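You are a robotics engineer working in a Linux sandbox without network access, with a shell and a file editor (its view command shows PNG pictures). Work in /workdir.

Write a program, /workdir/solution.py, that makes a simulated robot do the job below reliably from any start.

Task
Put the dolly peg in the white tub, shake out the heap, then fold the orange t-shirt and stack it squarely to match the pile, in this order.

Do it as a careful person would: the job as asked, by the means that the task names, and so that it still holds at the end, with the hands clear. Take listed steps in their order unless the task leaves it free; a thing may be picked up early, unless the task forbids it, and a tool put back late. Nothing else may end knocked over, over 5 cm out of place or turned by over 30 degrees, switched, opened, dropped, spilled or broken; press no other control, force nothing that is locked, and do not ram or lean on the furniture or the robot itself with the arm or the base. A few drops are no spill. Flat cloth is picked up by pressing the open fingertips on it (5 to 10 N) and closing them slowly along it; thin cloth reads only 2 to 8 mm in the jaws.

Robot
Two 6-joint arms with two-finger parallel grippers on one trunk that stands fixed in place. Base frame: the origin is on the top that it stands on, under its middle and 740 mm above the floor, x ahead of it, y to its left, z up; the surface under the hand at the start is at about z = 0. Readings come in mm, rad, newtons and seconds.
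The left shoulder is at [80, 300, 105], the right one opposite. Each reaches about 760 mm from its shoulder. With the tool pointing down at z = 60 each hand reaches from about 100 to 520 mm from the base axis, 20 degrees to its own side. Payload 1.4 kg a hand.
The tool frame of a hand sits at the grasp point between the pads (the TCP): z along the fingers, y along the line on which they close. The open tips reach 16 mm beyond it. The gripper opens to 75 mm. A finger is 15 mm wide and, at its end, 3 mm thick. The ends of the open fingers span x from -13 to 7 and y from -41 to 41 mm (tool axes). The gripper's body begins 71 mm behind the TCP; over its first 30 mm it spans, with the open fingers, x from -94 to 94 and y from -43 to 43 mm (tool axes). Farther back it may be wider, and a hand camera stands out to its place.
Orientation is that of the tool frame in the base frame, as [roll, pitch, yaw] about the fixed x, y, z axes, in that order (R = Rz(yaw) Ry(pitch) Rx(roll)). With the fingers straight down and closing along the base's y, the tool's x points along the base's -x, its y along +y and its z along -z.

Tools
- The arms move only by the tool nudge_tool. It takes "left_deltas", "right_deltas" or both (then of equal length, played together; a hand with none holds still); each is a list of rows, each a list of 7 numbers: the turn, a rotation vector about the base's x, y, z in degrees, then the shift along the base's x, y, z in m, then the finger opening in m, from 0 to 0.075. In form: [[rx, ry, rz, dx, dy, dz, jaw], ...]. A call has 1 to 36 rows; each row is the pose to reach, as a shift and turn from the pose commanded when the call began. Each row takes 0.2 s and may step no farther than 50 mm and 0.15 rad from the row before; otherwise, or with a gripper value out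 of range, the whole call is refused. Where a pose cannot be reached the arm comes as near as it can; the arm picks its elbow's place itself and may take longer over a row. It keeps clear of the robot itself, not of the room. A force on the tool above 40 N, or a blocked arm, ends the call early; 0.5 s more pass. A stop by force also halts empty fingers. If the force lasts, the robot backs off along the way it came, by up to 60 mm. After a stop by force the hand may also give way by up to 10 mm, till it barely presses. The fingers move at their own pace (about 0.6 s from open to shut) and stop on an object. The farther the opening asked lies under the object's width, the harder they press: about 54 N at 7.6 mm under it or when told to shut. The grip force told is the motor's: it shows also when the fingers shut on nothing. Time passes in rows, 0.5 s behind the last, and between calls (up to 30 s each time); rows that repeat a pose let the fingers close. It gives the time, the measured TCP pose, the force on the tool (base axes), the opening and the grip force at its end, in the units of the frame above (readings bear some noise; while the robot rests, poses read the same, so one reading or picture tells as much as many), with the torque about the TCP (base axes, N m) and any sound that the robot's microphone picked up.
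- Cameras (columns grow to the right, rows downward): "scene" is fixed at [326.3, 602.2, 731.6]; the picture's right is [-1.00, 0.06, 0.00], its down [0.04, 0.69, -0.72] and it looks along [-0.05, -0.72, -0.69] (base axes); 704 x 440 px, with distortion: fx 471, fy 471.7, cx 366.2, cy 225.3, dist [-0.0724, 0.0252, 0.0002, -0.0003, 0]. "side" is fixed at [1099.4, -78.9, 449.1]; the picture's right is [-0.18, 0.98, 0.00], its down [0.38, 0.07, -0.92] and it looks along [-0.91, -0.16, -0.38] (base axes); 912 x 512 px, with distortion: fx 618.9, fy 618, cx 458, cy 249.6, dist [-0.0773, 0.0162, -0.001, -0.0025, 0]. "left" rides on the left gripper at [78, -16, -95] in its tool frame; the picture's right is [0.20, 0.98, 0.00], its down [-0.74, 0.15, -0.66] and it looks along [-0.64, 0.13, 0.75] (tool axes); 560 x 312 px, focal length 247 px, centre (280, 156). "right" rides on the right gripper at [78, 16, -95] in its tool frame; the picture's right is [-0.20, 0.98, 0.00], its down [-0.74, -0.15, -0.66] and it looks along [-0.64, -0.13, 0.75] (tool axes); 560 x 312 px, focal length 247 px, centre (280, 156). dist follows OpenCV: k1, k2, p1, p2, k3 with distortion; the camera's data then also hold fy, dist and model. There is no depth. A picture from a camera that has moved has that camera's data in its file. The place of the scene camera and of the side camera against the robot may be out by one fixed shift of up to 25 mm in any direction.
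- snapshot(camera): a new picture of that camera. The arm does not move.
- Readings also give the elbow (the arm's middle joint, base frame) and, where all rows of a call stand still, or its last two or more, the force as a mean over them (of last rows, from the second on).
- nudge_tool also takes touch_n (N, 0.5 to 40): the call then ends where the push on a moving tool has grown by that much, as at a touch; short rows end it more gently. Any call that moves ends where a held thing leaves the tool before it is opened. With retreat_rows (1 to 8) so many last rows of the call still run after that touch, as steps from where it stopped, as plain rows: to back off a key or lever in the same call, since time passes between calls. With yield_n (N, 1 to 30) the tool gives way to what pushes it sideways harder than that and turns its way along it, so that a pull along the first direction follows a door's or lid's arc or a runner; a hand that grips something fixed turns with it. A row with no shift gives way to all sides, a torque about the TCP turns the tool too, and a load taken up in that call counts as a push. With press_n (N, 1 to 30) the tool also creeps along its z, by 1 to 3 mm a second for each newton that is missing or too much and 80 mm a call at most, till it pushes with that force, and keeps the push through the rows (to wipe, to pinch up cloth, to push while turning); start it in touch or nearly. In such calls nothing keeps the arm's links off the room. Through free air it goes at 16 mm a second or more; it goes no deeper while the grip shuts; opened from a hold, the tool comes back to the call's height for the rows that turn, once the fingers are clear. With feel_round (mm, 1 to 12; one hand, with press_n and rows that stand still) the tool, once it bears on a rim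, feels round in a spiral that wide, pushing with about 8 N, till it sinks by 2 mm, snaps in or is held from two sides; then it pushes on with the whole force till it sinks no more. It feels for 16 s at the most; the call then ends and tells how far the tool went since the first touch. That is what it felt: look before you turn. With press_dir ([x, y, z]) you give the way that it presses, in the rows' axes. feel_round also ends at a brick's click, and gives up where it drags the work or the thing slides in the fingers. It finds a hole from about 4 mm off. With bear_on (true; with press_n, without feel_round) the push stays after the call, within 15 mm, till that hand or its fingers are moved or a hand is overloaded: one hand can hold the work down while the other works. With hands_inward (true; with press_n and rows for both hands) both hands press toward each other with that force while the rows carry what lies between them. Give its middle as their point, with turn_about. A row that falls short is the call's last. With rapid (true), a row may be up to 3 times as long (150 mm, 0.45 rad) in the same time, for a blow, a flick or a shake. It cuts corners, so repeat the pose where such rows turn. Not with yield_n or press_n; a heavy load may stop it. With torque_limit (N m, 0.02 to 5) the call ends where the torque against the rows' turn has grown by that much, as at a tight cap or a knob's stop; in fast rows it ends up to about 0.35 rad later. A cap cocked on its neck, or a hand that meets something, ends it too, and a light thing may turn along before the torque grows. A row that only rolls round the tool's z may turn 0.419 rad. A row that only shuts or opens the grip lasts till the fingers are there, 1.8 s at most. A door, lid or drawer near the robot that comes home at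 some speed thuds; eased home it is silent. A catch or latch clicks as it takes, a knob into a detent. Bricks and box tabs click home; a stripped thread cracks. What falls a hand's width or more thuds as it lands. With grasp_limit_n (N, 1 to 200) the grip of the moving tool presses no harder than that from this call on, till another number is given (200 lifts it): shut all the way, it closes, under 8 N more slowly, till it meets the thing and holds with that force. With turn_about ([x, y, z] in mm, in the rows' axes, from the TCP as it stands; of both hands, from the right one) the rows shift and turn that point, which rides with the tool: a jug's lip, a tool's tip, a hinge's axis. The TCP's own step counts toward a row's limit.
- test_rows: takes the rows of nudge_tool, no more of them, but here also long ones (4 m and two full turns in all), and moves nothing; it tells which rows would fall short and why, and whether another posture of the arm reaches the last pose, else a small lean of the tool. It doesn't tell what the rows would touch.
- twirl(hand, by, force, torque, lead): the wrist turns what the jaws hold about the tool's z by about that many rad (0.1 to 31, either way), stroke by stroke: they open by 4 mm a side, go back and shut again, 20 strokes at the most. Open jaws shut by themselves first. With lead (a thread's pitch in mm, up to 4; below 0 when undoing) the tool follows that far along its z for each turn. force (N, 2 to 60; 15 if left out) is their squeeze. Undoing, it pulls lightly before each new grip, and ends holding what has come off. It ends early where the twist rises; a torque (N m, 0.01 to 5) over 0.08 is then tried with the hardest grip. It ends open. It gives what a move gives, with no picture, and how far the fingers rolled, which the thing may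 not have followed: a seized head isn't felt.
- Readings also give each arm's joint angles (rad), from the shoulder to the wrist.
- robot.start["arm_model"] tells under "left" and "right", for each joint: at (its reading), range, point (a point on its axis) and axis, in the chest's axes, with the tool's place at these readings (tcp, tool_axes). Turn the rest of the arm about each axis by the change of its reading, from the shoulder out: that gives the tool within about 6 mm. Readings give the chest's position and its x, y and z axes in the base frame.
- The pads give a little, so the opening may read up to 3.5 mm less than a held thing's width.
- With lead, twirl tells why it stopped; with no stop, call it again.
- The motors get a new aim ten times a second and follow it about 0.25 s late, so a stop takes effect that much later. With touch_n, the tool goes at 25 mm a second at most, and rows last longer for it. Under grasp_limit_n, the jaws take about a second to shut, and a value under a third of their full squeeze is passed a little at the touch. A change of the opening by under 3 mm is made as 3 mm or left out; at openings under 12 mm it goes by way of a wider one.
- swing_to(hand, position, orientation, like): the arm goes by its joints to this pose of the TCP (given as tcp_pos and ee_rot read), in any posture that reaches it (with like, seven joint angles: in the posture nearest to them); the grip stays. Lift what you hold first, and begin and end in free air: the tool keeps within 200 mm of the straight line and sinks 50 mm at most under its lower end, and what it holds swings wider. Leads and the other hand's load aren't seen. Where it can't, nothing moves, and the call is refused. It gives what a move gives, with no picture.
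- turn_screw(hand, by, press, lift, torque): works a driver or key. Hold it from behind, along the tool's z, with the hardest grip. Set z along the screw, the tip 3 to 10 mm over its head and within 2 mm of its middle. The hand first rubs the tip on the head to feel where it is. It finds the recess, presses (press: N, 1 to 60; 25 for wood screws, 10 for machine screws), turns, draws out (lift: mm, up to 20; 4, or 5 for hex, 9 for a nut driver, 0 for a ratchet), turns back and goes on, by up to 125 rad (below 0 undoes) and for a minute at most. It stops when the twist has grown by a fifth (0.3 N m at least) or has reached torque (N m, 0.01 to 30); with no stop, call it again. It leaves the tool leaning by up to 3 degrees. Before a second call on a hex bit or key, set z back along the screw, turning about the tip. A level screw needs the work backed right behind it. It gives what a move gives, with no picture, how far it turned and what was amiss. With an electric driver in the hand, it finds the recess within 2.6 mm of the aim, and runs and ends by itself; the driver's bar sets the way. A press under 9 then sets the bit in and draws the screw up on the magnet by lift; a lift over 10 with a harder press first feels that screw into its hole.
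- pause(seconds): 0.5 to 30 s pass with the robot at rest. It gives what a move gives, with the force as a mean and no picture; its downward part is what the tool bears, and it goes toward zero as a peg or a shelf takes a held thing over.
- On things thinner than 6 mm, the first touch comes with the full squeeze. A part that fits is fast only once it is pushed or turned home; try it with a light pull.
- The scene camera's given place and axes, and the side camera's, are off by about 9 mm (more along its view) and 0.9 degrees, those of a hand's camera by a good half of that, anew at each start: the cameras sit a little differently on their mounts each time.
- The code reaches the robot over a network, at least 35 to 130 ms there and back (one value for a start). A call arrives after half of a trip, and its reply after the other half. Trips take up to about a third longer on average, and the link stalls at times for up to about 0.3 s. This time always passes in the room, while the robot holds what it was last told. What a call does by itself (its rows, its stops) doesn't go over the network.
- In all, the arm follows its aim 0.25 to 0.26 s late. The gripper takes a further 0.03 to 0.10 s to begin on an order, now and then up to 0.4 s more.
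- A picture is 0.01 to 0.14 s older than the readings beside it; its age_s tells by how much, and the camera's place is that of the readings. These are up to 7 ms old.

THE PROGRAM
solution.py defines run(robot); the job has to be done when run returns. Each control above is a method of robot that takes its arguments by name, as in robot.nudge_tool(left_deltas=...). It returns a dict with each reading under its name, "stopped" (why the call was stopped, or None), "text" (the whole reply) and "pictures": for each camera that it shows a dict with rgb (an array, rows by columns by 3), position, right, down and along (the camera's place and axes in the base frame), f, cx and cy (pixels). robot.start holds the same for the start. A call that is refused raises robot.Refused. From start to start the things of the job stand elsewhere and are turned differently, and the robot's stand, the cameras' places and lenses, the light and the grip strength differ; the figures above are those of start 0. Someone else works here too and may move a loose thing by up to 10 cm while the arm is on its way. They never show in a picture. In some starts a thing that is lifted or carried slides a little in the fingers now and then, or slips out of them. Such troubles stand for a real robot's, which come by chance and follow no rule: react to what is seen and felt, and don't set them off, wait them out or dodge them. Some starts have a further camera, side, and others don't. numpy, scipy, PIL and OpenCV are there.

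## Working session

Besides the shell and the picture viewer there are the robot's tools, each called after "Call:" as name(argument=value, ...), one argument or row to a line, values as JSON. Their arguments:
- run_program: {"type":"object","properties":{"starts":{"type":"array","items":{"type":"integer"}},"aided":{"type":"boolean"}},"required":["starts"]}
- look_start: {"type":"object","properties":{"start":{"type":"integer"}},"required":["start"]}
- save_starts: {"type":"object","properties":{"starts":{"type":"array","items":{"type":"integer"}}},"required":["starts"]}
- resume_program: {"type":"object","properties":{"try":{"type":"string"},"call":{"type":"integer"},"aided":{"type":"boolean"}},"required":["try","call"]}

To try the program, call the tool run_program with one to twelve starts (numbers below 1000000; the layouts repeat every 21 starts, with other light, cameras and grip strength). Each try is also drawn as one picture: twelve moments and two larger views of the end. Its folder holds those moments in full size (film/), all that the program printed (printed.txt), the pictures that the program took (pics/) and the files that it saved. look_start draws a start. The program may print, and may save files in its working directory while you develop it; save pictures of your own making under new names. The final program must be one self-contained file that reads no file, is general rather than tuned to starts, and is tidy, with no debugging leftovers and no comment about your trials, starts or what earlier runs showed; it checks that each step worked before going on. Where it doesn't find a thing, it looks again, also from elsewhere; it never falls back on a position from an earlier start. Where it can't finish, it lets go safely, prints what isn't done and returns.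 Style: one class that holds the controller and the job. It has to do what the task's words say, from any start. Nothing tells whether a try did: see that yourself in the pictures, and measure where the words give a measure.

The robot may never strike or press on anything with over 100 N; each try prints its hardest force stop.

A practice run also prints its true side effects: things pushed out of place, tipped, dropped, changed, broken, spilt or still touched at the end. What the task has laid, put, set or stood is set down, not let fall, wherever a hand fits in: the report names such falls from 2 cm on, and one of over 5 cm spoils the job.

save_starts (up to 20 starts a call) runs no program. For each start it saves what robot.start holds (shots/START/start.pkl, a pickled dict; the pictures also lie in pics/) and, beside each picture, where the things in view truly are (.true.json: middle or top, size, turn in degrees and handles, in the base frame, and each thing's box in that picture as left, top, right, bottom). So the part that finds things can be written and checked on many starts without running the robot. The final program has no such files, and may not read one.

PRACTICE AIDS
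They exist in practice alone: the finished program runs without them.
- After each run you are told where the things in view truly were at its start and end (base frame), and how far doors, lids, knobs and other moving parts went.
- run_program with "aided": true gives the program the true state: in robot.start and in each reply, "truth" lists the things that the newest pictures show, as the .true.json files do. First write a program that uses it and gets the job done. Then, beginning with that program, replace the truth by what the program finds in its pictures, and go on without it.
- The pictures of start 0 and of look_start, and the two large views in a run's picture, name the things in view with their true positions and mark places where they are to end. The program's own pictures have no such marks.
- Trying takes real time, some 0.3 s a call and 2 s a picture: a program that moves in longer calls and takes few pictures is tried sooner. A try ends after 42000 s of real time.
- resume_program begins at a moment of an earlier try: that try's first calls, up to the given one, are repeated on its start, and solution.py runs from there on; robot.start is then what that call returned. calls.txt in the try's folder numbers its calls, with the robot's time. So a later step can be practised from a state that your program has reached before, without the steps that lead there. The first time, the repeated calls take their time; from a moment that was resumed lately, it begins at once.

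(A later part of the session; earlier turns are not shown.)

```bash
cd /workdir; for k in 9; do grep -a -n -A14 'STROKE shove' runs/055_start$k/log.txt | cut -c1-220 | head -70; done; for k in 12; do grep -a -A18 'STROKE shove' runs/055_start$k/log.txt | cut -c1-200 | grep -v '^     >' | head -70; done
```

```text
297:STROKE shove pile (441,-180) 83 (250,220)
298-[376] shove<m t=516/4460  |r (291,-201,30) e(-4,-1,-5) F(0,0,2) w=0.0
299-[377] shove<m t=518/4463  |r (290,-202,3) e(29,12,28) F(-2,4,13) w=0.0
300-[378] shove<m t=520/4465  |r (294,-197,26) e(5,3,7) F(-2,0,-1) w=0.0
301-[379] shove<m t=521/4466  |r (314,-200,12) e(0,2,1) F(-3,2,1) w=0.0
302-[380] shove<m t=522/4468  |r (329,-205,12) e(2,0,1) F(-3,2,3) w=0.0
303-[381] shove<m t=523/4475  |r (350,-205,12) e(1,2,2) F(-6,4,6) w=0.0
304-[382] shove<m t=524/4499  |r (377,-214,9) e(-2,2,-1) F(-5,2,3) w=0.0
305-[383] shove<m t=526/4524  |r (412,-223,12) e(0,1,0) F(-6,0,3) w=0.0
306-[384] shove<m t=527/4549  |r (440,-226,13) e(-1,5,2) F(-4,1,3) w=0.0
307-[385] shove<m t=528/4559  |r (414,-226,28) e(1,3,3) F(2,-2,0) w=0.0
308-[386] rise<withdraw t=529/4564  |r (411,-229,185) e(9,3,15) F(-1,0,-1) w=0.0
309-[387] travel<look_down t=531/4565  |r (579,-235,216) e(-2,-1,-3) F(-5,2,-3) w=0.0
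310-[389] travel<look_down t=533/4567  |r (446,-189,200) e(-3,1,-5) F(2,-1,0) w=0.0
311-TRUE  blue (511,-163) 15 white (512,-160) 12 tub (248,-339) -98 orange (463,-286,66) (644,-212,45) (537,-27,44) (396,-92,64) neck (489,-53,48) own (477,-100,46) (494,-127,43) (515,-166,49) (484,-111,46) top 84.0
312:STROKE shove pile (522,-175) 104 (244,222)
313-[393] shove<m t=535/4572 stopped in row 7 (right hand): the force on the tool passed its limit at 230 N (the readings are from after the stop); the commanded pose is now the measured one |r (366,-203,20) e(0,0,0) F(0
314-     > stops so far: 1, the hardest at 230 N
315-     > stopped in row 7 (right hand): the force on the tool passed its limit at 230 N (the readings are from after the stop); the commanded pose is now the measured one
316-FAILED a move was cut short
317-[394] rise<withdraw t=536/4573  |r (362,-205,180) e(6,1,10) F(0,0,-1) w=0.0
318-     > stops so far: 1, the hardest at 230 N
319-[395] swing_to time_s: 537.2 left_tcp_pos: [216.6, 372.8, 326.2] left_ee_rot: [3.093, 0.738, -2.761] left_contact_force: [0.1, 0.2, 0.9] left_wrist_torque: [0.0, 0.01, 0.03] left_grip_width: 35.7 left_gripper_force:
320-[396] travel<look_down t=539/4575  |r (572,-207,213) e(-1,-2,-7) F(-4,1,-2) w=0.0
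321-     > stops so far: 1, the hardest at 230 N
322-[398] travel<look_down t=541/4577  |r (436,-169,199) e(-3,-1,-5) F(5,0,2) w=0.0
323-     > stops so far: 1, the hardest at 230 N
324-TRUE  blue (511,-163) 15 white (512,-160) 12 tub (248,-339) -98 orange (463,-286,66) (644,-212,45) (537,-27,44) (396,-92,64) neck (489,-53,48) own (477,-100,46) (494,-127,43) (515,-166,49) (484,-111,46) top 84.0
325:STROKE shove pile (518,-172) 112 (251,217)
326-[402] shove<m t=544/4582 stopped in row 7 (right hand): the force on the tool passed its limit at 148 N (the readings are from after the stop); the commanded pose is now the measured one |r (358,-201,21) e(0,0,0) F(-
327-     > stops so far: 2, the hardest at 230 N
328-     > stopped in row 7 (right hand): the force on the tool passed its limit at 148 N (the readings are from after the stop); the commanded pose is now the measured one
329-FAILED a move was cut short
330-[403] rise<withdraw t=545/4583  |r (356,-205,181) e(7,0,11) F(-1,1,-1) w=0.0
331-     > stops so far: 2, the hardest at 230 N
332-[404] swing_to time_s: 545.6 left_tcp_pos: [216.7, 372.7, 326.3] left_ee_rot: [3.093, 0.738, -2.763] left_contact_force: [-1.4, 0.2, 0.0] left_wrist_torque: [0.01, 0.0, -0.03] left_grip_width: 35.7 left_gripper_forc
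333-[405] travel<look_down t=547/4586  |r (569,-203,215) e(0,-3,-5) F(-4,1,-4) w=0.0
334-     > stops so far: 2, the hardest at 230 N
335-[407] travel<look_down t=549/4587  |r (435,-167,201) e(0,-2,-4) F(5,-1,1) w=0.0
336-     > stops so far: 2, the hardest at 230 N
337-TRUE  blue (511,-163) 15 white (512,-160) 12 tub (248,-339) -98 orange (463,-286,66) (644,-212,45) (537,-27,44) (396,-92,64) neck (489,-53,48) own (477,-100,46) (494,-127,43) (515,-166,49) (484,-111,46) top 84.0
338:STROKE shove pile (518,-173) 111 (250,217)
339-[411] shove<m t=552/4592  |r (374,-201,30) e(-2,-1,-5) F(0,-1,2) w=0.0
340-     > stops so far: 2, the hardest at 230 N
341-[412] shove<m t=554/4595  |r (376,-203,6) e(35,7,33) F(1,2,11) w=0.4
342-     > stops so far: 2, the hardest at 230 N
343-[413] shove<m t=555/4596  |r (378,-200,31) e(7,1,9) F(0,2,0) w=0.0
344-     > stops so far: 2, the hardest at 230 N
345-[414] shove<m t=557/4598  |r (395,-195,14) e(1,-1,-1) F(-2,-2,0) w=0.0
346-     > stops so far: 2, the hardest at 230 N
347-[415] shove<m t=558/4599  |r (404,-188,12) e(-1,0,-2) F(-2,0,0) w=0.0
348-     > stops so far: 2, the hardest at 230 N
349-[416] shove<m t=559/4608  |r (428,-181,13) e(-2,-1,-3) F(-4,-2,0) w=0.0
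350-     > stops so far: 2, the hardest at 230 N
351-[417] shove<m t=560/4632  |r (455,-168,15) e(-2,-2,-1) F(-4,-2,1) w=0.0
352-     > stops so far: 2, the hardest at 230 N
--
366:STROKE shove pile (607,-154) 94 (248,218)
367-[428] shove<m t=571/4685  |r (457,-160,25) e(-8,-3,-10) F(0,-1,1) w=0.0
368-     > stops so far: 2, the hardest at 230 N
369-[429] shove<m t=574/4687  |r (457,-161,-2) e(29,9,35) F(0,0,10) w=0.0
370-     > stops so far: 2, the hardest at 230 N
371-[430] shove<m t=575/4688  |r (462,-156,16) e(3,1,3) F(1,0,-2) w=0.0
372-     > stops so far: 2, the hardest at 230 N
373-[431] shove<m t=576/4689  |r (483,-155,8) e(-1,1,1) F(-4,0,0) w=0.0
374-     > stops so far: 2, the hardest at 230 N
375-[432] shove<m t=577/4690  |r (500,-155,9) e(2,1,4) F(-4,-1,1) w=0.0
376-     > stops so far: 2, the hardest at 230 N
377-[433] shove<m t=578/4695  |r (514,-153,1) e(-5,1,-2) F(-5,0,0) w=0.0
378-     > stops so far: 2, the hardest at 230 N
STROKE shove pile (435,-179) 94 (234,209)
[361] shove<m t=509/4169  |r (288,-175,28) e(-4,0,-7) F(0,-2,2) w=0.0
[362] shove<m t=512/4171  |r (283,-177,-4) e(24,14,22) F(1,-1,8) w=0.0
[363] shove<m t=513/4173  |r (289,-172,14) e(2,2,3) F(1,-2,-2) w=0.0
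[364] shove<m t=514/4174  |r (311,-172,4) e(1,1,0) F(-2,-2,-1) w=0.0
[365] shove<m t=516/4175  |r (324,-172,3) e(0,0,-1) F(-3,1,0) w=0.0
[366] shove<m t=517/4181  |r (346,-171,1) e(-1,0,-3) F(-3,0,0) w=0.0
[367] shove<m t=518/4208 stopped in row 3 (right hand): the force on the tool passed its limit at 40 N (the readings are from after the stop); the commanded pose is now the measured one |r (359,-169,3
FAILED a move was cut short
[368] rise<withdraw t=519/4236  |r (354,-170,186) e(4,0,16) F(0,-1,-1) w=0.0
[369] swing_to time_s: 520.0 left_tcp_pos: [232.8, 373.3, 340.6] left_ee_rot: [3.105, 0.827, -2.784] left_contact_force: [-0.1, -0.6, -0.1] left_wrist_torque: [-0.01, 0.01, 0.04] left_grip_width: 36.2
[370] travel<look_down t=522/4250  |r (493,-196,215) e(1,-5,-6) F(-4,1,-2) w=0.0
[372] travel<look_down t=524/4253  |r (359,-171,207) e(-3,-4,-1) F(2,-2,1) w=0.0
TRUE  blue (466,-174) 4 white (463,-173) 3 tub (237,-345) -90 orange (383,-286,62) (581,-292,55) (566,-69,37) (379,-70,51) neck (486,-96,49) own (416,-76,46) (515,-93,52) (460,-223,50) (492,-194,49) t
STROKE shove pile (470,-176) 91 (235,203)
[376] shove<m t=526/4257  |r (321,-169,26) e(-7,0,-9) F(0,0,1) w=0.0
[377] shove<m t=529/4260  |r (318,-170,-3) e(26,15,26) F(-1,-2,9) w=0.0
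[378] shove<m t=530/4261  |r (326,-166,18) e(4,2,5) F(1,2,-1) w=0.0
[379] shove<m t=532/4262  |r (345,-167,4) e(-1,1,-2) F(-3,2,-1) w=0.0
[380] shove<m t=533/4263  |r (362,-168,6) e(1,0,-1) F(-3,0,1) w=0.0
[381] shove<m t=534/4278 stopped in row 2 (right hand): the force on the tool passed its limit at 40 N (the readings are from after the stop); the commanded pose is now the measured one |r (372,-168,1
FAILED a move was cut short
[382] rise<withdraw t=535/4299  |r (370,-167,190) e(8,3,20) F(-1,-1,0) w=0.0
[383] swing_to time_s: 536.1 left_tcp_pos: [232.9, 373.1, 340.4] left_ee_rot: [3.105, 0.827, -2.785] left_contact_force: [-1.2, -0.2, -1.0] left_wrist_torque: [0.03, 0.02, 0.0] left_grip_width: 36.2 l
[384] travel<look_down t=538/4311  |r (525,-202,215) e(-1,-9,-6) F(-4,1,-3) w=0.0
--
STROKE shove pile (488,-174) 90 (230,202)
[390] shove<m t=543/4318  |r (342,-165,23) e(-3,-1,-11) F(0,0,2) w=0.0
[391] shove<m t=545/4320  |r (338,-167,-2) e(28,14,28) F(2,2,7) w=0.0
[392] shove<m t=546/4322  |r (342,-162,17) e(2,2,3) F(1,2,0) w=0.0
[393] shove<m t=548/4323  |r (365,-165,6) e(1,-2,0) F(-3,-1,1) w=0.0
[394] shove<m t=549/4329  |r (374,-164,3) e(-3,-1,-3) F(-4,0,1) w=0.0
[395] shove<m t=550/4355 stopped in row 3 (right hand): the force on the tool passed its limit at 40 N (the readings are from after the stop); the commanded pose is now the measured one |r (388,-162,1
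FAILED a move was cut short
[396] rise<withdraw t=552/4370  |r (388,-162,191) e(10,2,21) F(-1,0,0) w=0.0
[397] swing_to time_s: 552.5 left_tcp_pos: [232.9, 373.1, 340.6] left_ee_rot: [3.105, 0.829, -2.785] left_contact_force: [-0.3, -0.7, 0.3] left_wrist_torque: [0.01, -0.01, -0.01] left_grip_width: 36.2
[398] travel<look_down t=554/4377  |r (540,-200,217) e(-3,-6,-4) F(-4,1,-2) w=0.0
--
STROKE shove pile (505,-175) 88 (234,203)
[404] shove<m t=559/4384  |r (358,-166,27) e(-6,-1,-8) F(0,0,1) w=0.0
[405] shove<m t=561/4386  |r (354,-170,-1) e(27,11,28) F(-2,-1,10) w=0.0
[406] shove<m t=563/4387  |r (358,-163,13) e(0,1,-1) F(3,0,-1) w=0.0
[407] shove<m t=564/4388  |r (383,-167,6) e(1,-1,-1) F(-3,1,1) w=0.0
[408] shove<m t=565/4394  |r (393,-165,5) e(-2,0,-2) F(0,1,2) w=0.0
[409] shove<m t=566/4423  |r (418,-166,9) e(-2,1,0) F(-4,1,1) w=0.0
[410] shove<m t=568/4449  |r (444,-167,6) e(-3,1,-2) F(-4,0,1) w=0.0
[411] shove<m t=569/4465  |r (470,-168,5) e(-4,2,-2) F(-5,1,1) w=0.0
[412] shove<m t=570/4482  |r (498,-170,5) e(-5,1,-3) F(-4,1,1) w=0.0
--
STROKE shove pile (611,-186) 81 (235,202)
[421] shove<m t=579/4496  |r (458,-203,27) e(-6,-1,-7) F(0,-1,2) w=0.0
[422] shove<m t=582/4499  |r (456,-204,-2) e(31,7,34) F(2,-1,8) w=0.0
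[423] shove<m t=583/4500  |r (463,-201,16) e(5,1,3) F(2,-1,-2) w=0.0
[424] shove<m t=585/4501  |r (484,-204,8) e(1,1,2) F(-3,-1,2) w=0.0
[425] shove<m t=586/4505  |r (496,-208,8) e(1,0,3) F(-5,0,2) w=0.0
[426] shove<m t=587/4520  |r (514,-210,2) e(-4,2,0) F(-5,1,2) w=0.0
[427] shove<m t=588/4539  |r (544,-222,4) e(-4,1,-1) F(-5,0,1) w=0.0
[428] shove<m t=590/4558  |r (572,-231,4) e(-3,-1,-2) F(-6,1,1) w=0.0
[429] shove<m t=591/4574  |r (598,-238,6) e(-4,-1,-1) F(-5,0,1) w=0.0
--
STROKE shove pile (696,-173) 104 (239,209)
[438] shove<m t=600/4593  |r (548,-189,27) e(-6,0,-8) F(1,0,1) w=0.0
[439] shove<m t=602/4595  |r (545,-191,-3) e(30,7,40) F(1,0,8) w=0.0
[440] shove<m t=604/4597  |r (555,-188,15) e(7,1,2) F(4,1,-2) w=0.0
[441] shove<m t=605/4598  |r (570,-184,8) e(-1,0,3) F(-5,-1,1) w=0.0
[442] shove<m t=606/4603  |r (582,-181,3) e(-3,0,-1) F(-5,-1,0) w=0.0
[443] shove<m t=608/4619  |r (606,-175,4) e(-3,0,0) F(-5,-1,1) w=0.0
[444] shove<m t=609/4631  |r (626,-168,6) e(-3,-1,1) F(-6,0,0) w=0.0
[445] shove<m t=610/4645  |r (644,-160,7) e(-4,0,2) F(-7,-1,1) w=0.0
[446] shove<m t=611/4660  |r (664,-154,7) e(-3,0,3) F(-7,-1,2) w=0.0
```

```bash
cd /workdir; python3 dev/strokes.py 055; cat dev/endv.py; cat dev/res.py
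```

```text
-- 1
HOME (756,-187) 119 (224,191)
laid -> blue 441,-171,10 white +3,+2,-2 orange -98..82 -106..110
shove (425,-179) 96 (237,218) -> blue 441,-171,10 white +3,+2,-2 orange -98..81 -106..109 w0. z -1 21 5 8
shove (424,-178) 95 (237,217) -> blue 441,-171,10 white +3,+2,-2 orange -98..81 -106..109 w0. z 1 20
shove (424,-178) 96 (236,217) -> blue 441,-171,10 white +3,+2,-2 orange -98..81 -106..109 w0. z 0 18
shove (422,-179) 94 (236,217) -> blue 441,-171,10 white +3,+2,-2 orange -98..81 -106..109 w0. z 0 19
shove (424,-179) 95 (235,219) -> blue 513,-179,-16 white +8,-2,-2 orange -97..82 -107..107 w0. z 2 25 10 8 9 7 11 11
shove (496,-188) 72 (242,214) -> blue 582,-188,-3 white +10,-1,-3 orange -97..82 -107..108 w0. z 2 22 12 10 9 10 11 7
shove (566,-197) 83 (236,216) -> blue 664,-185,8 white +3,+2,-3 orange -97..83 -107..108 w0. z 1 20 9 16 12 7 5 7 9
shove (651,-195) 94 (238,218) -> blue 750,-157,28 white +10,-3,-3 orange -97..82 -107..108 w0. z 2 18 14 14 7 6 9 10 12
-- 4
HOME (785,-201) 112 (222,189)
laid -> blue 442,-177,12 white +5,+2,-3 orange -85..90 -89..109
shove (448,-163) 102 (219,216) -> blue 442,-177,12 white +5,+2,-3 orange -85..90 -89..109 w0. z -1 18
shove (448,-165) 102 (218,217) -> blue 442,-177,12 white +5,+2,-3 orange -85..90 -89..109 w0. z 
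shove (448,-164) 103 (218,217) -> blue 517,-182,-14 white +6,-2,-2 orange -84..90 -91..109 w0. z 0 19 5 6 9 5 8 9
shove (528,-176) 76 (219,217) -> blue 602,-209,-22 white +1,-3,-2 orange -84..90 -91..109 w0. z 1 19 10 12 7 3 9 11
shove (613,-202) 69 (219,216) -> blue 685,-215,5 white +1,+2,-2 orange -83..91 -91..108 w0. z 1 19 10 11 5 5 11 9
shove (694,-209) 94 (219,219) -> blue 775,-196,18 white +1,+2,-2 orange -84..90 -91..109 w0. z 1 14 13 8 9 8 10 9 10
-- 9
HOME (777,-161) 73 (223,184)
laid -> blue 437,-171,-10 white +15,+1,-3 orange -86..88 -94..111
shove (441,-180) 83 (250,220) -> blue 511,-163,15 white +2,+3,-3 orange -85..88 -94..111 w0. z 3 26 12 12 12 9 12 13
shove (522,-175) 104 (244,222) -> blue 511,-163,15 white +2,+3,-3 orange -85..88 -94..111 w0. z 
shove (518,-172) 112 (251,217) -> blue 511,-163,15 white +2,+3,-3 orange -85..88 -94..111 w0. z 
shove (518,-173) 111 (250,217) -> blue 600,-141,1 white -5,+0,-1 orange -85..97 -94..104 w0. z 6 31 14 12 13 15 18 20
shove (607,-154) 94 (248,218) -> blue 696,-132,2 white -5,+1,-2 orange -85..97 -94..105 w0. z -2 16 8 9 1 2 8 7
shove (703,-144) 96 (252,216) -> blue 777,-150,-26 white -7,-4,-2 orange -85..90 -94..108 w0. z -2 15 8 9 5 7 7 9
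-- 10
HOME (733,-191) 100 (223,185)
laid -> blue 428,-183,6 white +7,+2,-2 orange -92..81 -110..122
shove (424,-175) 101 (230,214) -> blue 428,-183,6 white +7,+2,-2 orange -90..81 -110..121 w0. z -3 17 4 6
shove (425,-178) 97 (229,213) -> blue 528,-182,-6 white +12,+0,-4 orange -91..81 -109..122 w0. z 0 17 3 7 6 6 8 9 11
shove (527,-176) 85 (229,208) -> blue 626,-193,-10 white +9,+1,-4 orange -91..81 -109..122 w0. z 0 17 7 10 8 5 3 6 8
shove (627,-188) 83 (224,211) -> blue 728,-186,11 white -1,+3,-4 orange -91..81 -110..122 w0. z -1 14 8 9 5 2 7 8 11
-- 11
HOME (770,-217) 119 (225,188)
laid -> blue 436,-177,13 white +4,+1,-3 orange -92..89 -101..104
shove (425,-177) 103 (231,219) -> blue 436,-177,13 white +4,+1,-3 orange -92..89 -101..104 w0. z -1 20
shove (425,-178) 102 (229,219) -> blue 441,-176,11 white -1,+1,-1 orange -86..94 -104..104 w0. z -1 18 5 7
shove (430,-176) 101 (231,222) -> blue 520,-186,-18 white +5,-2,-1 orange -85..94 -104..103 w0. z 0 17 4 7 6 4 11 12
shove (508,-189) 72 (232,223) -> blue 605,-207,-16 white +6,-2,-2 orange -85..94 -104..103 w0. z 1 20 8 9 5 3 6 11
shove (593,-210) 73 (231,224) -> blue 683,-207,8 white -2,+2,-1 orange -85..94 -104..103 w0. z 1 21 10 11 6 4 7 9 9
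shove (677,-210) 98 (232,230) -> blue 775,-194,8 white -2,+2,-2 orange -85..94 -104..103 w0. z 0 16 10 7 6 7 8 9 9
-- 12
HOME (759,-172) 104 (222,184)
laid -> blue 433,-175,8 white +5,+2,-2 orange -95..104 -110..105
shove (435,-179) 94 (234,209) -> blue 466,-174,4 white -3,+1,-1 orange -85..107 -116..104 w0. z -4 14 4 3 1
shove (470,-176) 91 (235,203) -> blue 482,-173,1 white -12,-1,+1 orange -81..109 -115..106 w0. z -3 18 4 6
shove (488,-174) 90 (230,202) -> blue 500,-174,-1 white -11,-2,+1 orange -81..109 -115..106 w0. z -2 17 6 3
shove (505,-175) 88 (234,203) -> blue 605,-183,-9 white -5,-2,+1 orange -81..108 -115..108 w0. z -1 13 6 5 9 6 5 5
shove (611,-186) 81 (235,202) -> blue 691,-171,15 white -13,-1,+1 orange -80..108 -115..108 w0. z -2 16 8 8 2 4 4 6
shove (696,-173) 104 (239,209) -> blue 772,-167,-4 white -8,-3,+1 orange -81..108 -115..107 w0. z -3 15 8 3 4 6 7 7
-- 15
HOME (771,-157) 74 (223,185)
laid -> blue 422,-180,-17 white +10,-1,-3 orange -99..99 -86..102
shove (419,-178) 76 (224,212) -> blue 496,-178,11 white +4,+2,-3 orange -98..98 -87..102 w0. z -2 17 2 4 5 4 4 4
shove (493,-177) 101 (220,211) -> blue 576,-169,4 white +8,+2,-3 orange -98..99 -88..101 w0. z -3 14 4 4 6 4 5 2 4
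shove (575,-171) 94 (222,212) -> blue 666,-163,4 white +6,+4,-2 orange -98..98 -87..102 w0. z -2 15 6 9 3 0 6 6 6
shove (665,-165) 95 (219,212) -> blue 762,-169,-12 white +12,+1,-2 orange -95..99 -88..101 w0. z -3 13 9 4 5 3 3 7 8
-- 16
HOME (781,-217) 88 (221,190)
laid -> blue 418,-184,-4 white +14,-0,-3 orange -84..104 -99..113
shove (426,-178) 86 (220,187) -> blue 449,-182,-7 white -2,-4,+0 orange -181..-58 119..402 w0. z 0 20 8 8 6
shove (460,-176) 84 (218,187) -> blue 449,-182,-7 white -2,-4,+0 orange -181..-58 119..402 w0. z 0 20 9
shove (459,-175) 84 (217,186) -> blue 464,-184,-8 white -1,-4,+0 orange -201..-90 117..412 w0. z 0 22 10 6 6
shove (475,-177) 84 (218,186) -> blue 464,-184,-8 white -1,-4,+0 orange -201..-90 117..412 w0. z 
shove (475,-177) 84 (217,187) -> blue 464,-184,-8 white -1,-4,+0 orange -201..-90 117..412 w0. z 0 22
shove (475,-177) 83 (217,188) -> blue 566,-199,-13 white -1,-4,+1 orange -327..-216 72..388 w0. z 1 23 5 9 7 6 6 10 7
shove (577,-192) 77 (221,184) -> blue 669,-208,-4 white -5,-3,+0 orange -388..-282 110..433 w0. z 1 22 10 10 7 5 9 10 10
shove (681,-201) 86 (216,188) -> blue 772,-221,-11 white +0,-2,+0 orange -524..-414 63..381 w0. z 1 18 12 7 9 8 9 10 10
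HOME (781,-217) 88 (221,190)
-- 17
HOME (743,-215) 112 (232,188)
laid -> blue 437,-177,4 white +8,+1,-3 orange -89..87 -97..108
shove (427,-179) 94 (223,187) -> blue 538,-198,-28 white -0,-6,-2 orange -356..-243 -33..314 w0. z -3 16 1 5 5 4 7 7 6
shove (528,-198) 60 (224,191) -> blue 637,-218,6 white -1,+2,-2 orange -316..-216 139..490 w0. z -3 13 1 6 7 7 2 2 5
shove (630,-215) 98 (233,185) -> blue 694,-221,-10 white +9,-0,-2 orange -419..-380 39..404 w0. z -4 11 6 6 1 0 6
shove (690,-220) 83 (231,186) -> blue 751,-217,10 white -3,+2,-3 orange -418..-294 179..522 w0. z -6 7 6 1 1 3 3
HOME (743,-215) 112 (232,188)
-- 18
HOME (771,-175) 107 (223,188)
laid -> blue 433,-176,11 white +5,+2,-3 orange -92..77 -100..111
shove (425,-170) 102 (230,214) -> blue 433,-176,11 white +5,+2,-3 orange -101..78 -99..112 w0. z 0 21 5 8
shove (422,-169) 100 (225,223) -> blue 506,-178,-8 white +12,-0,-3 orange -100..77 -101..111 w0. z 0 20 6 7 5 5 10 10
shove (495,-169) 84 (231,216) -> blue 580,-190,-11 white +10,-1,-3 orange -99..78 -101..111 w0. z 0 23 7 8 7 8 8 3 3
shove (571,-183) 82 (230,215) -> blue 668,-190,2 white +6,-0,-3 orange -99..77 -101..112 w0. z 0 18 9 10 7 5 4 8 10
shove (659,-182) 94 (226,218) -> blue 710,-192,-4 white +11,-0,-3 orange -100..77 -101..111 w0. z 1 19 15 8 7 7 9
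shove (702,-183) 90 (228,218) -> blue 769,-184,15 white +1,+3,-2 orange -99..78 -100..112 w0. z 1 12 12 9 11 5 9 8
-- 21
HOME (811,-167) 88 (231,187)
laid -> blue 420,-178,3 white +10,-1,-3 orange -82..89 -115..118
shove (432,-171) 92 (260,199) -> blue 420,-178,3 white +10,-1,-3 orange -82..89 -115..118 w0. z -5 11
shove (427,-176) 89 (262,196) -> blue 470,-174,3 white -19,-1,-1 orange -58..112 -117..106 w0. z -3 16 1 4 5 0
shove (492,-166) 94 (257,205) -> blue 610,-180,-8 white -11,-3,+0 orange -59..103 -115..117 w0. z -3 13 2 0 4 8 5 6 5
shove (630,-171) 85 (256,205) -> blue 734,-176,4 white -20,+0,-1 orange -59..103 -116..118 w0. z -2 17 7 6 2 5 8 7 8
shove (752,-162) 97 (256,214) -> blue 813,-197,-24 white -20,-7,-1 orange -59..103 -116..116 w0. z -3 7 6 5 6 8 8
-- 26
HOME (805,-191) 89 (222,188)
laid -> blue 427,-183,-1 white +14,+0,-3 orange -80..89 -83..114
shove (434,-166) 84 (233,204) -> blue 470,-183,-4 white -3,-2,+0 orange -71..98 -86..114 w0. z -1 17 7 4 6 3
shove (485,-164) 85 (230,202) -> blue 584,-210,-20 white -5,-3,+0 orange -71..97 -86..114 w0. z 1 20 7 10 6 4 8 8 10
shove (600,-192) 72 (226,205) -> blue 700,-216,5 white -10,-0,+0 orange -71..98 -87..114 w0. z 0 20 7 10 3 3 10 9 10
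shove (712,-197) 96 (227,203) -> blue 800,-232,-16 white -4,-2,-1 orange -72..97 -86..115 w0. z 0 16 8 11 6 8 9 10 10
"""endv.py RUN [starts]: crops of the last scene/side pictures round the blue shirt"""
import sys; sys.path.insert(0,'/workdir/dev')
from sv import *
run=sys.argv[1]; only=sys.argv[2:]; ims=[];labs=[]; H=int(os.environ.get('H',300))
for d in sorted(glob.glob(f'/workdir/runs/{run}_*'),key=lambda d:int(d.split('start')[-1].split('_')[0])):
    k=d.split('start')[-1]
    if only and k not in only: continue
    for cam in os.environ.get('K','scene,side').split(','):
        f=sorted(glob.glob(f'{d}/p*_{cam}.pkl'))
        if not f: continue
        p=P(f[-1]); t=[t for t in p['truth'] or [] if t['name'].startswith('orange')]
        if not t: continue
        e=np.array(t[0]['centre'])-[0,0,12]-p['position']; z=e@p['along']; c=(float(p['cx']+p['f']*(e@p['right'])/z),float(p['cy']+p['f']*(e@p['down'])/z)); w=int(190*p['f']/z)
        im=cv2.getRectSubPix(np.ascontiguousarray(p['rgb'][...,::-1]),(2*w,int(1.6*w)),c); ims.append(cv2.resize(im,(int(H*1.25),H),interpolation=cv2.INTER_CUBIC)); labs.append(f'{k} {cam}')
montage(ims,'/workdir/view/a.png',min(len(ims),int(os.environ.get('C',4))),None,labs)
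"""res.py RUN: halved shirt, packet on the pile, numbers in the pile's frame"""
import sys; sys.path.insert(0,'/workdir/dev')
from sv import *
import re
run=sys.argv[1]; only=sys.argv[2:]; ims=[];labs=[]; show=os.environ.get('W','hp')
def nums(s): return [np.array(eval(m),float) for m in re.findall(r'\([-\d,]+\)',s)]
for d in sorted(glob.glob(f'/workdir/runs/{run}_*'),key=lambda d:int(d.split('start')[-1].split('_')[0])):
    r=d.split('/')[-1]; k=r.split('start')[-1]
    if only and k not in only: continue
    L=open(d+'/log.txt').read().split('\n'); var=open(d+'/printed.txt').readline().strip().split(',cap')[0]
    def look(i): 
        l=[l for l in L[i:] if l.startswith('LOOK')]; return int(l[0].split()[1]) if l else None
    def add(call,X,Y,z,lab,s):
        f=glob.glob(f'{d}/p{call+1:03d}_side.pkl'); vs=views(r,call,6); T=(P(f[0])['truth'] if f else vs[-1]['truth']) or []
        ims.append(disp(fused(offline(r,call),vs,z),X,Y,s,T)); labs.append(lab)
    rel=lambda m:[i for i,l in enumerate(L) if re.match(r'RELEASE \d+ '+m,l)]
    if 'f' in show and rel('halve'):
        c=[int(l.split()[1]) for l in L[:rel('halve')[0]] if l.startswith('LOOK')][-1]; add(c,(100,620),(-210,310),5,f'{k} flat',1.0)
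    if 'h' in show and rel('halve') and look(rel('halve')[-1]): add(look(rel('halve')[-1]),(100,620),(-190,330),8,f'{k} {var}',1.0)
    for i in rel('lay_on'):
        t=[l for l in L[i:] if l.startswith('TRUE laid')]
        if not t: continue
        t=t[0]; m=re.search(r'blue (\S+) (\S+)',t); c=np.array(eval(m[1]),float); a=np.radians(float(m[2])); A=np.array([Job.unit(a),Job.unit(a+PI/2)])
        o=[(p[:2]-c)@A.T for p in nums(t.split('orange')[1])]; box=np.array(o[:4])
        w=[l for l in L[:i] if 'pinch<take_line' in l][-1]; seen=[l for l in L[:i] if l.startswith('LAY')][-1]
        print(k,var,'w',re.findall(r'w=([\d.]+)',w),'seen-true',I(nums(seen)[0]-c),'box',*map(I,box),'neck',I(o[4]),'hem',I(o[5]),I(o[6]),'sl',I(o[7]),I(o[8]),'top',t.split()[-1])
        if 'p' in show and look(i): add(look(i),(c[0]-185,c[0]+185),(c[1]-185,c[1]+185),52,f'{k} laid',1.4)
if ims: montage(ims,'/workdir/view/a.png',min(len(ims),int(os.environ.get('C',6))),None,labs)
```

```bash
cd /workdir; C=4 H=300 K=side python3 dev/endv.py 055 1 4 9 10 11 12 15 18 21 26; cp view/a.png view/b.png; C=5 W=p python3 dev/res.py 055; for k in 1 4 9 10 11 12 15 16 17 18 21 26; do echo $k $(grep -a 'PACKET\|MISFIT' runs/055_start$k/log.txt); done
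```

```text
1 cap=5600 w ['4.0', '5.3'] seen-true (-14,-1) box (-91,-108) (82,-104) (82,107) (-104,112) neck (5,73) hem (-38,117) (40,93) sl (-7,-35) (-1,29) top 85.0
4 cap=5600 w ['5.4', '2.7'] seen-true (1,5) box (-83,-91) (87,-88) (93,110) (-87,109) neck (22,106) hem (-48,102) (38,91) sl (-14,6) (-8,27) top 93.0
9 cap=5600 w ['4.0', '3.8'] seen-true (0,-4) box (115,-82) (60,124) (-92,98) (-80,-105) neck (8,112) hem (-16,70) (-7,39) sl (3,-4) (-12,58) top 84.0
10 cap=5600 w ['2.1', '4.2'] seen-true (-1,2) box (-99,-113) (76,-108) (85,111) (-85,134) neck (13,68) hem (-77,126) (-22,88) sl (-29,-36) (-30,-65) top 94.0
11 cap=5600 w ['4.2', '4.0'] seen-true (-13,0) box (-85,-103) (97,-98) (81,96) (-99,111) neck (3,80) hem (-32,110) (38,83) sl (0,-41) (19,36) top 95.0
12 cap=5600 w ['4.7', '5.6'] seen-true (-7,0) box (-102,-102) (107,-118) (101,101) (-88,108) neck (13,78) hem (-61,106) (46,78) sl (-11,-49) (22,-19) top 79.0
15 cap=5600 w ['4.3', '4.3'] seen-true (-5,-2) box (104,-73) (94,106) (-99,98) (-98,-100) neck (9,103) hem (-59,98) (42,101) sl (-21,-2) (-6,11) top 86.0
16 cap=5600 w ['1.9', '3.2'] seen-true (9,7) box (109,-97) (99,110) (-81,117) (-86,-101) neck (33,88) hem (17,83) (101,102) sl (3,-40) (-31,10) top 85.0
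17 cap=5600 w ['4.9', '4.9'] seen-true (-11,0) box (-87,-105) (111,-88) (63,104) (-91,113) neck (5,89) hem (-36,110) (41,71) sl (35,-14) (19,41) top 79.0
18 cap=5600 w ['4.1', '5.8'] seen-true (-6,3) box (-90,-97) (75,-104) (79,116) (-93,107) neck (10,99) hem (-60,112) (20,93) sl (-33,-27) (-32,36) top 98.0
21 cap=5600 w ['4.0', '3.7'] seen-true (2,3) box (-87,-119) (92,-111) (85,102) (-76,135) neck (31,56) hem (-82,120) (45,73) sl (-16,-26) (5,-82) top 90.0
26 cap=5600 w ['5.1', '5.1'] seen-true (2,5) box (70,-83) (107,114) (-63,115) (-98,-84) neck (-10,106) hem (-26,129) (-22,89) sl (11,95) (-31,-64) top 81.0
1 PACKET 340 (-129,-108) (116,103) 0.86 MISFIT 18.498519897460938
4 PACKET 345 (-102,-116) (113,102) 0.89 MISFIT 23.0831298828125
9 PACKET 370 (-127,-113) (117,105) 0.86 MISFIT 21.68701934814453
10 PACKET 289 (-112,-104) (117,109) 0.84 MISFIT 15.842056274414062
11 PACKET 341 (-114,-109) (114,106) 0.91 MISFIT 17.323158264160156
12 PACKET 355 (-121,-111) (116,105) 0.86 MISFIT 19.28924560546875
15 PACKET 372 (-106,-106) (114,102) 0.92 MISFIT 16.10413360595703
16 PACKET 478 (-112,-122) (115,98) 0.9 MISFIT 28.948287963867188
17 PACKET 344 (-116,-117) (120,100) 0.85 MISFIT 26.218055725097656
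18 PACKET 344 (-109,-107) (115,108) 0.92 MISFIT 15.620162963867188
21 PACKET 299 (-123,-102) (137,92) 0.86 MISFIT 21.855506896972656
26 PACKET 328 (-88,-111) (130,101) 0.87 MISFIT 21.0
```

View /workdir/view/a.png

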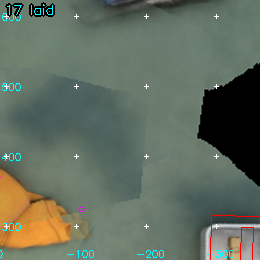

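View /workdir/view/b.png

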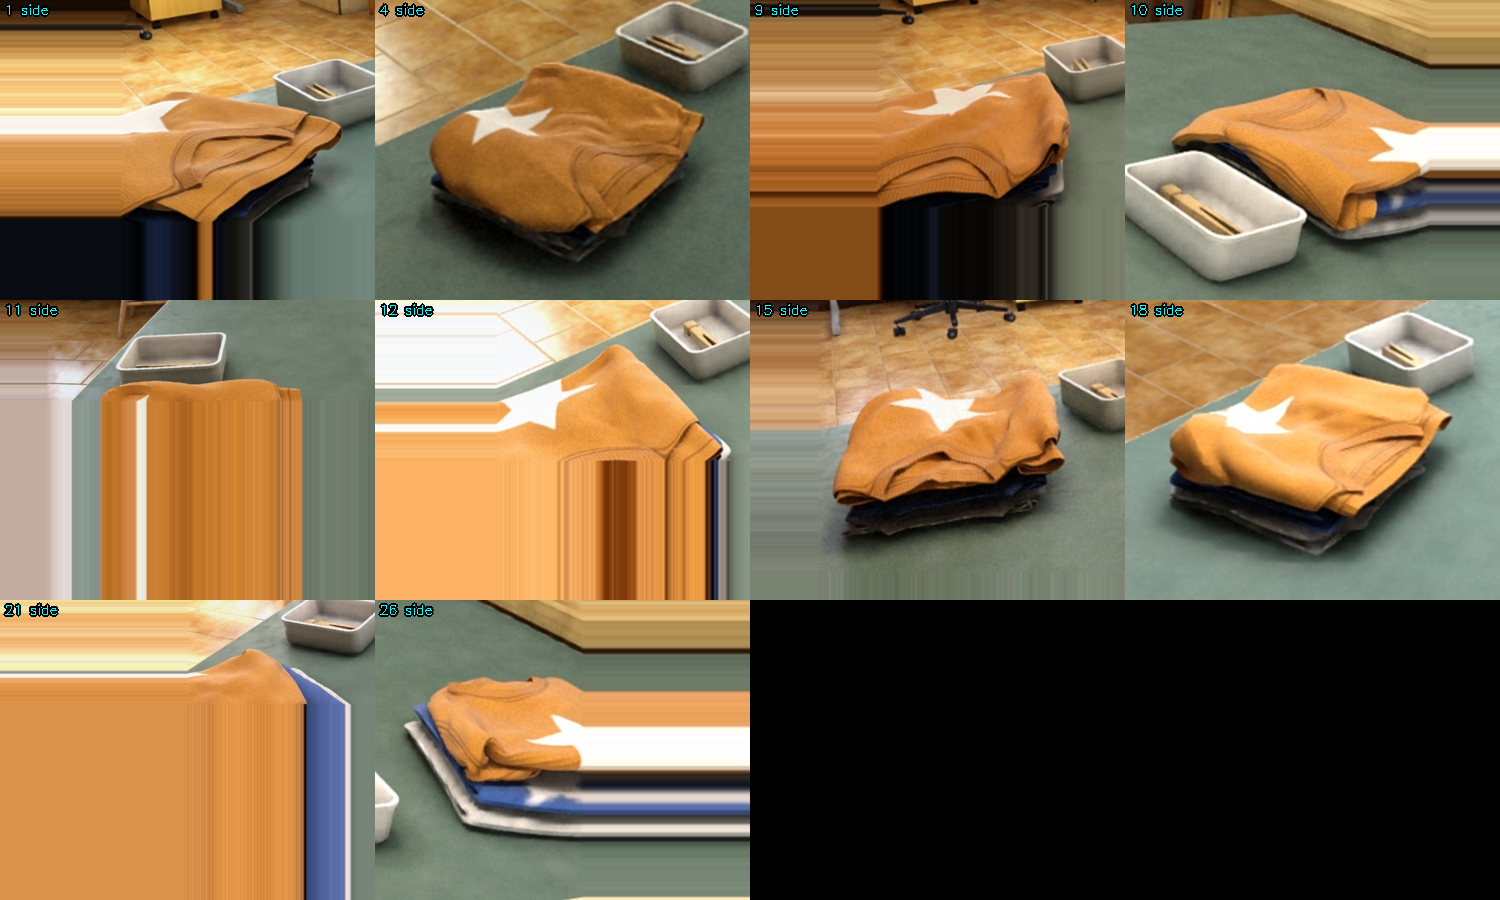

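```bash
cd /workdir; for r in 050 051 052 053 054; do echo "#### $r"; head -1 runs/${r}_*/printed.txt | tr '\n' ' ' | cut -c1-600; echo; python3 dev/strokes.py $r 2>&1 | cut -c1-130 | head -24; done; ls dev | tr '\n' ' '
```

```text
#### 050
==> runs/050_start0/printed.txt <== low=12,push=3.5  ==> runs/050_start11/printed.txt <== low=8,push=3.5  ==> runs/050_start13/printed.txt <== low=12,push=3.5  ==> runs/050_start20/printed.txt <== low=8,push=3.5  ==> runs/050_start3/printed.txt <== low=8,push=3.5  ==> runs/050_start7/printed.txt <== low=12,push=3.5 

-- 0
HOME (812,-165) 88 (228,184)
laid -> blue 533,-185,-2 white +13,-1,-3 orange -356..-205 -103..60
shove (535,-177) 90 (224,184) -> blue 638,-184,-1 white -71,-3,-3 orange -463..-309 -100..61 w0. z 11 12 30 28 28 29 30
shove (640,-176) 90 (222,182) -> blue 738,-175,-2 white -128,-8,-1 orange -561..-410 -121..43 w0. z 23 22 24 23 23 24 23
shove (738,-164) 90 (222,166) -> blue 806,-173,-3 white -176,-12,-1 orange -626..-478 -136..31 w0. z 23 24 24 25 25 28
-- 3
HOME (827,-152) 122 (223,186)
laid -> blue 518,-194,12 white +4,+1,-3 orange -354..-168 -9..114
shove (526,-188) 103 (220,186) -> blue 620,-191,0 white -71,+1,+5 orange -446..-290 -85..74 w0. z 4 10 26 28 26 25 28
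shove (628,-185) 91 (218,183) -> blue 703,-153,31 white -74,+7,-4 orange -517..-301 162..228 w0. z 23 23 24 24 24 25 25
shove (714,-144) 122 (220,185) -> blue nan,nan,nan white +nan,+nan,+nan orange nan..nan nan..nan w0. z 24 23 25 25 25 26 22
-- 7
HOME (743,-187) 109 (218,183)
laid -> blue 531,-177,3 white +8,+1,-3 orange -362..-198 -80..70
shove (526,-177) 93 (219,181) -> blue 639,-175,11 white -93,+16,-11 orange -476..-292 -10..115 w0. z 11 12 30 32 31 32 31
shove (635,-173) 102 (225,174) -> blue 738,-169,-2 white -190,-14,+1 orange -560..-410 -127..37 w0. z 16 15 27 28 28 30 31
shove (728,-173) 91 (204,172) -> blue 734,-171,-1 white -193,-7,+2 orange -559..-405 -115..46 w0. z 16 17 33 17
shove (723,-173) 90 (212,172) -> blue 733,-171,-1 white -200,-7,+2 orange -558..-404 -115..46 w0. z 16 16 32 20
shove (722,-174) 90 (206,170) -> blue 732,-171,-1 white -200,-7,+2 orange -557..-403 -115..46 w0. z 16 15 32 26
shove (722,-173) 91 (203,172) -> blue 725,-171,-1 white -192,-7,+2 orange -550..-396 -115..47 w0. z 16 15 31 21
shove (716,-173) 91 (207,172) -> blue 725,-171,-1 white -194,-8,+2 orange -550..-396 -115..47 w0. z 15 16 33 17 30
shove (715,-174) 91 (204,171) -> blue 725,-171,-1 white -195,-8,+1 orange -550..-396 -115..47 w0. z 16 15 31 21 30
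shove (716,-173) 91 (206,173) -> blue 725,-172,-1 white -195,-8,+1 orange -550..-396 -114..48 w0. z 16 15 35 17 31
#### 051
==> runs/051_start0/printed.txt <== low=10,push=0,pitch=1.05  ==> runs/051_start11/printed.txt <== low=10,push=0,pitch=0.8  ==> runs/051_start13/printed.txt <== low=10,push=0,pitch=1.05  ==> runs/051_start20/printed.txt <== low=10,push=0,pitch=0.8  ==> runs/051_start3/printed.txt <== low=10,push=0,pitch=0.8  ==> runs/051_start7/printed.txt <== low=10,push=0,pitch=1.05 

-- 0
HOME (813,-165) 89 (225,184)
laid -> blue 524,-186,10 white +4,+2,-3 orange -361..-179 -28..101
shove (525,-180) 101 (221,185) -> blue 636,-188,-7 white +17,-1,-3 orange -443..-312 -144..33 w0. z 8 11 9 6 9 10 11
shove (638,-181) 84 (223,185) -> blue 749,-184,0 white +12,+0,-2 orange -570..-419 -92..66 w0. z 9 11 9 9 10 11 12
shove (754,-173) 92 (220,185) -> blue 817,-184,-2 white +15,-0,-3 orange -635..-489 -115..49 w0. z 13 13 10 11 10
-- 3
HOME (825,-152) 121 (221,188)
laid -> blue 523,-181,9 white +4,+0,-3 orange -360..-181 -39..93
shove (531,-176) 100 (218,186) -> blue 634,-173,4 white +8,+1,-2 orange -467..-300 -72..77 w0. z 6 14 7 8 10 9 12
shove (642,-166) 94 (219,187) -> blue 743,-155,20 white +10,+1,-3 orange -577..-376 80..177 w0. z 9 11 9 10 11 11 11
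shove (756,-147) 111 (221,188) -> blue 814,-151,15 white +7,+1,-2 orange -651..-459 44..158 w0. z 12 14 8 11 10 12
-- 7
HOME (743,-185) 109 (220,183)
laid -> blue 531,-179,5 white +7,+1,-2 orange -365..-195 -65..79
shove (526,-179) 95 (218,182) -> blue 641,-175,9 white -20,+4,-3 orange -478..-298 -27..105 w0. z 7 12 11 11 13 15 16
shove (637,-176) 99 (217,183) -> blue 744,-175,10 white -41,+9,-6 orange -579..-398 -0..129 w0. z 10 10 12 13 16 16 16
-- 11
HOME (771,-218) 119 (225,189)
laid -> blue 551,-179,14 white +3,+1,-3 orange -404..-214 -6..110
shove (538,-180) 104 (222,186) -> blue 643,-184,-1 white +10,-1,-3 orange -481..-327 -107..54 w0. z 6 15 11 9 4 9 11
shove (633,-186) 90 (222,184) -> blue 736,-187,16 white +4,+2,-2 orange -580..-386 67..176 w0. z 9 10 12 8 10 10 11
shove (730,-186) 108 (225,189) -> blue 755,-190,13 white +3,+1,-2 orange -601..-412 44..163 w0. z 12 10 12 9 10
shove (747,-190) 103 (218,188) -> blue 758,-191,13 white +3,+1,-2 orange -603..-415 45..165 w0. z 13 11 11 10 10
#### 052
==> runs/052_start1/printed.txt <== low=4,pitch=0.8  ==> runs/052_start11/printed.txt <== low=4,pitch=0.8  ==> runs/052_start13/printed.txt <== low=4,pitch=0.8  ==> runs/052_start17/printed.txt <== low=4,pitch=0.8  ==> runs/052_start20/printed.txt <== low=4,pitch=0.8  ==> runs/052_start3/printed.txt <== low=4,pitch=0.8  ==> runs/052_start7/printed.txt <== low=4,pitch=0.8  ==> runs/052_start9/printed.txt <== low=4,pitch=0.8 

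-- 1
HOME (756,-187) 119 (225,188)
laid -> blue 541,-177,11 white +3,+1,-2 orange -394..-210 -31..95
shove (530,-179) 102 (222,186) -> blue 541,-177,11 white +3,+1,-2 orange -394..-215 -31..96 w0. z 
shove (529,-178) 101 (223,187) -> blue 541,-177,11 white +3,+1,-2 orange -394..-215 -31..96 w0. z 
shove (529,-179) 101 (223,186) -> blue 541,-177,11 white +3,+1,-2 orange -394..-215 -31..96 w0. z 
shove (528,-178) 101 (222,186) -> blue 541,-177,11 white +3,+1,-2 orange -394..-215 -31..96 w0. z 
shove (528,-179) 101 (221,186) -> blue 541,-177,11 white +3,+1,-2 orange -394..-215 -31..96 w0. z 
shove (529,-179) 102 (222,186) -> blue 541,-177,11 white +3,+1,-2 orange -394..-215 -31..96 w0. z 
shove (528,-178) 101 (222,186) -> blue 541,-177,11 white +3,+1,-2 orange -394..-215 -31..96 w0. z 
shove (529,-178) 102 (223,186) -> blue 541,-177,11 white +3,+1,-2 orange -394..-215 -31..96 w0. z 
shove (528,-178) 102 (222,187) -> blue 541,-177,11 white +3,+1,-2 orange -394..-215 -31..96 w0. z 
shove (529,-178) 102 (222,186) -> blue 541,-177,11 white +3,+1,-2 orange -394..-215 -31..96 w0. z 
-- 3
HOME (826,-153) 122 (221,184)
laid -> blue 516,-192,10 white +4,+0,-3 orange -352..-170 -23..106
shove (524,-187) 100 (219,187) -> blue 516,-192,10 white +4,+0,-3 orange -352..-172 -24..107 w0. z 
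shove (524,-187) 100 (217,187) -> blue 516,-192,10 white +4,+0,-3 orange -352..-172 -24..107 w0. z 
shove (523,-187) 100 (217,187) -> blue 516,-192,10 white +4,+0,-3 orange -352..-172 -24..107 w0. z 
shove (524,-186) 101 (218,187) -> blue 516,-192,10 white +4,+0,-3 orange -352..-172 -24..107 w0. z 
shove (523,-185) 101 (218,185) -> blue 516,-192,10 white +4,+0,-3 orange -352..-172 -24..107 w0. z 
shove (524,-186) 101 (217,187) -> blue 516,-192,10 white +4,+0,-3 orange -352..-172 -24..107 w0. z 
shove (524,-187) 100 (218,187) -> blue 516,-192,10 white +4,+0,-3 orange -352..-172 -24..107 w0. z 
shove (523,-187) 100 (217,187) -> blue 516,-192,10 white +4,+0,-3 orange -352..-172 -24..107 w0. z 
#### 053
==> runs/053_start11/printed.txt <== low=4,pitch=0.8  ==> runs/053_start13/printed.txt <== low=4,pitch=0.8  ==> runs/053_start20/printed.txt <== low=4,pitch=0.8  ==> runs/053_start7/printed.txt <== low=4,pitch=0.8 

-- 7
HOME (742,-184) 109 (220,182)
laid -> blue 534,-180,8 white +5,+1,-3 orange -370..-193 -45..90
shove (527,-179) 98 (216,180) -> blue 534,-180,8 white +5,+1,-3 orange -370..-193 -45..91 w0. z -4
shove (529,-179) 99 (219,180) -> blue 534,-180,8 white +5,+1,-3 orange -370..-193 -45..91 w0. z -5
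shove (527,-178) 97 (218,181) -> blue 534,-180,8 white +5,+1,-3 orange -370..-193 -45..91 w0. z -4
shove (528,-180) 98 (216,181) -> blue 534,-180,8 white +5,+1,-3 orange -370..-193 -45..91 w0. z -5
shove (528,-180) 98 (217,180) -> blue 534,-180,8 white +5,+1,-3 orange -370..-193 -45..91 w0. z -5
shove (528,-180) 97 (217,181) -> blue 534,-180,8 white +5,+1,-3 orange -370..-193 -45..91 w0. z -4
shove (529,-180) 98 (217,181) -> blue 534,-180,8 white +5,+1,-3 orange -370..-193 -45..91 w0. z -5
shove (528,-180) 97 (217,181) -> blue 534,-180,8 white +5,+1,-3 orange -370..-193 -45..91 w0. z -5
shove (528,-180) 97 (217,182) -> blue 534,-180,8 white +5,+1,-3 orange -370..-193 -45..91 w0. z -5
shove (528,-179) 98 (219,180) -> blue 534,-180,8 white +5,+1,-3 orange -370..-193 -45..91 w0. z -4
-- 11
HOME (772,-218) 120 (224,186)
laid -> blue 545,-178,15 white +3,+1,-3 orange -399..-207 -1..111
shove (533,-178) 105 (222,185) -> blue 545,-178,15 white +3,+1,-3 orange -399..-207 -1..111 w0. z 0
shove (533,-179) 105 (221,185) -> blue 545,-178,15 white +3,+1,-3 orange -399..-207 -1..111 w0. z 1
shove (533,-179) 105 (221,184) -> blue 545,-178,15 white +3,+1,-3 orange -399..-207 -1..111 w0. z 1
shove (533,-179) 105 (222,185) -> blue 545,-178,15 white +3,+1,-3 orange -399..-207 -1..111 w0. z 1
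shove (533,-179) 105 (222,186) -> blue 545,-178,15 white +3,+1,-3 orange -399..-207 -1..111 w0. z 1
shove (533,-179) 105 (221,185) -> blue 545,-178,15 white +3,+1,-3 orange -399..-207 -1..111 w0. z 1
shove (533,-178) 105 (221,184) -> blue 545,-178,15 white +3,+1,-3 orange -399..-207 -1..111 w0. z 1
shove (533,-179) 105 (221,184) -> blue 545,-178,15 white +3,+1,-3 orange -399..-207 -1..111 w0. z 2
#### 054
==> runs/054_start11/printed.txt <== low=8,pitch=0.8  ==> runs/054_start13/printed.txt <== low=8,pitch=0.8  ==> runs/054_start20/printed.txt <== low=8,pitch=0.8  ==> runs/054_start7/printed.txt <== low=8,pitch=0.8 

-- 7
HOME (742,-184) 109 (220,182)
laid -> blue 531,-176,5 white +8,+2,-3 orange -365..-195 -68..76
shove (525,-174) 95 (219,182) -> blue 636,-181,-4 white +12,-0,-2 orange -450..-310 -128..42 w0. z -4 16 4 5 8 2 -2 3 6
shove (633,-179) 88 (221,182) -> blue 740,-170,20 white +5,+1,-2 orange -564..-368 91..190 w0. z -6 8 4 7 -2 1 1 2 7
-- 11
HOME (772,-215) 120 (223,186)
laid -> blue 549,-185,12 white +3,+1,-3 orange -401..-215 -14..108
shove (538,-184) 102 (220,184) -> blue 621,-189,-7 white +12,-1,-2 orange -446..-315 -149..27 w0. z 0 19 7 12 12 7 2 8
shove (611,-188) 84 (222,184) -> blue 696,-191,2 white +5,+1,-2 orange -539..-382 -73..81 w0. z 5 25 15 16 9 9 12 14
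shove (687,-191) 93 (221,185) -> blue 774,-180,18 white +3,+2,-1 orange -616..-422 92..197 w0. z -2 14 10 4 6 4 7 8
-- 13
HOME (733,-280) 98 (223,188)
laid -> blue 538,-172,6 white +9,-1,-3 orange -373..-201 -65..76
shove (533,-180) 95 (222,185) -> blue 601,-183,-12 white +12,-4,-2 orange -399..-279 -180..8 w0. z 1 20 10 11 12 7 5 9
shove (598,-194) 78 (222,184) -> blue 666,-215,-31 white +2,-8,-2 orange -401..-328 -306..-89 w0. z 2 17 15 12 7 4 10 11
shove (661,-228) 59 (222,187) -> blue 740,-242,-8 white +11,-2,-3 orange -556..-423 -113..67 w0. z 2 16 15 11 7 5 9 11 11
-- 20
HOME (797,-202) 126 (221,184)
laid -> blue 541,-168,4 white +7,+2,-2 orange -374..-207 -82..65
shove (532,-176) 94 (218,183) -> blue 626,-183,-18 white +5,-3,-2 orange -402..-302 -228..-29 w0. z 0 19 8 10 12 6 4 9
shove (618,-191) 72 (225,182) -> blue 716,-195,5 white +1,+2,-1 orange -547..-378 -33..111 w0. z -2 16 8 9 4 1 4 7 6
shove (708,-207) 95 (218,184) -> blue 801,-172,26 white +9,-2,-2 orange -610..-399 182..255 w0. z -3 12 7 9 5 5 5 7 7
__pycache__ base.py cal.pkl cal.py cal2.py cal3.py col.py coll.py cov.py design.py design2.py dr.py dragv.py dry.py dyn.py ed.py endv.py exp.py full.py h.py halv.py kin.py lab.py last.sh lib.py looks.py mock.py montage.py orth.py ov.py plan.py pv.py rel.py res.py show.py sides.py stage.py strokes.py sv.py times.py touch.py trk.py x043.py x044.py xv.py 
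```

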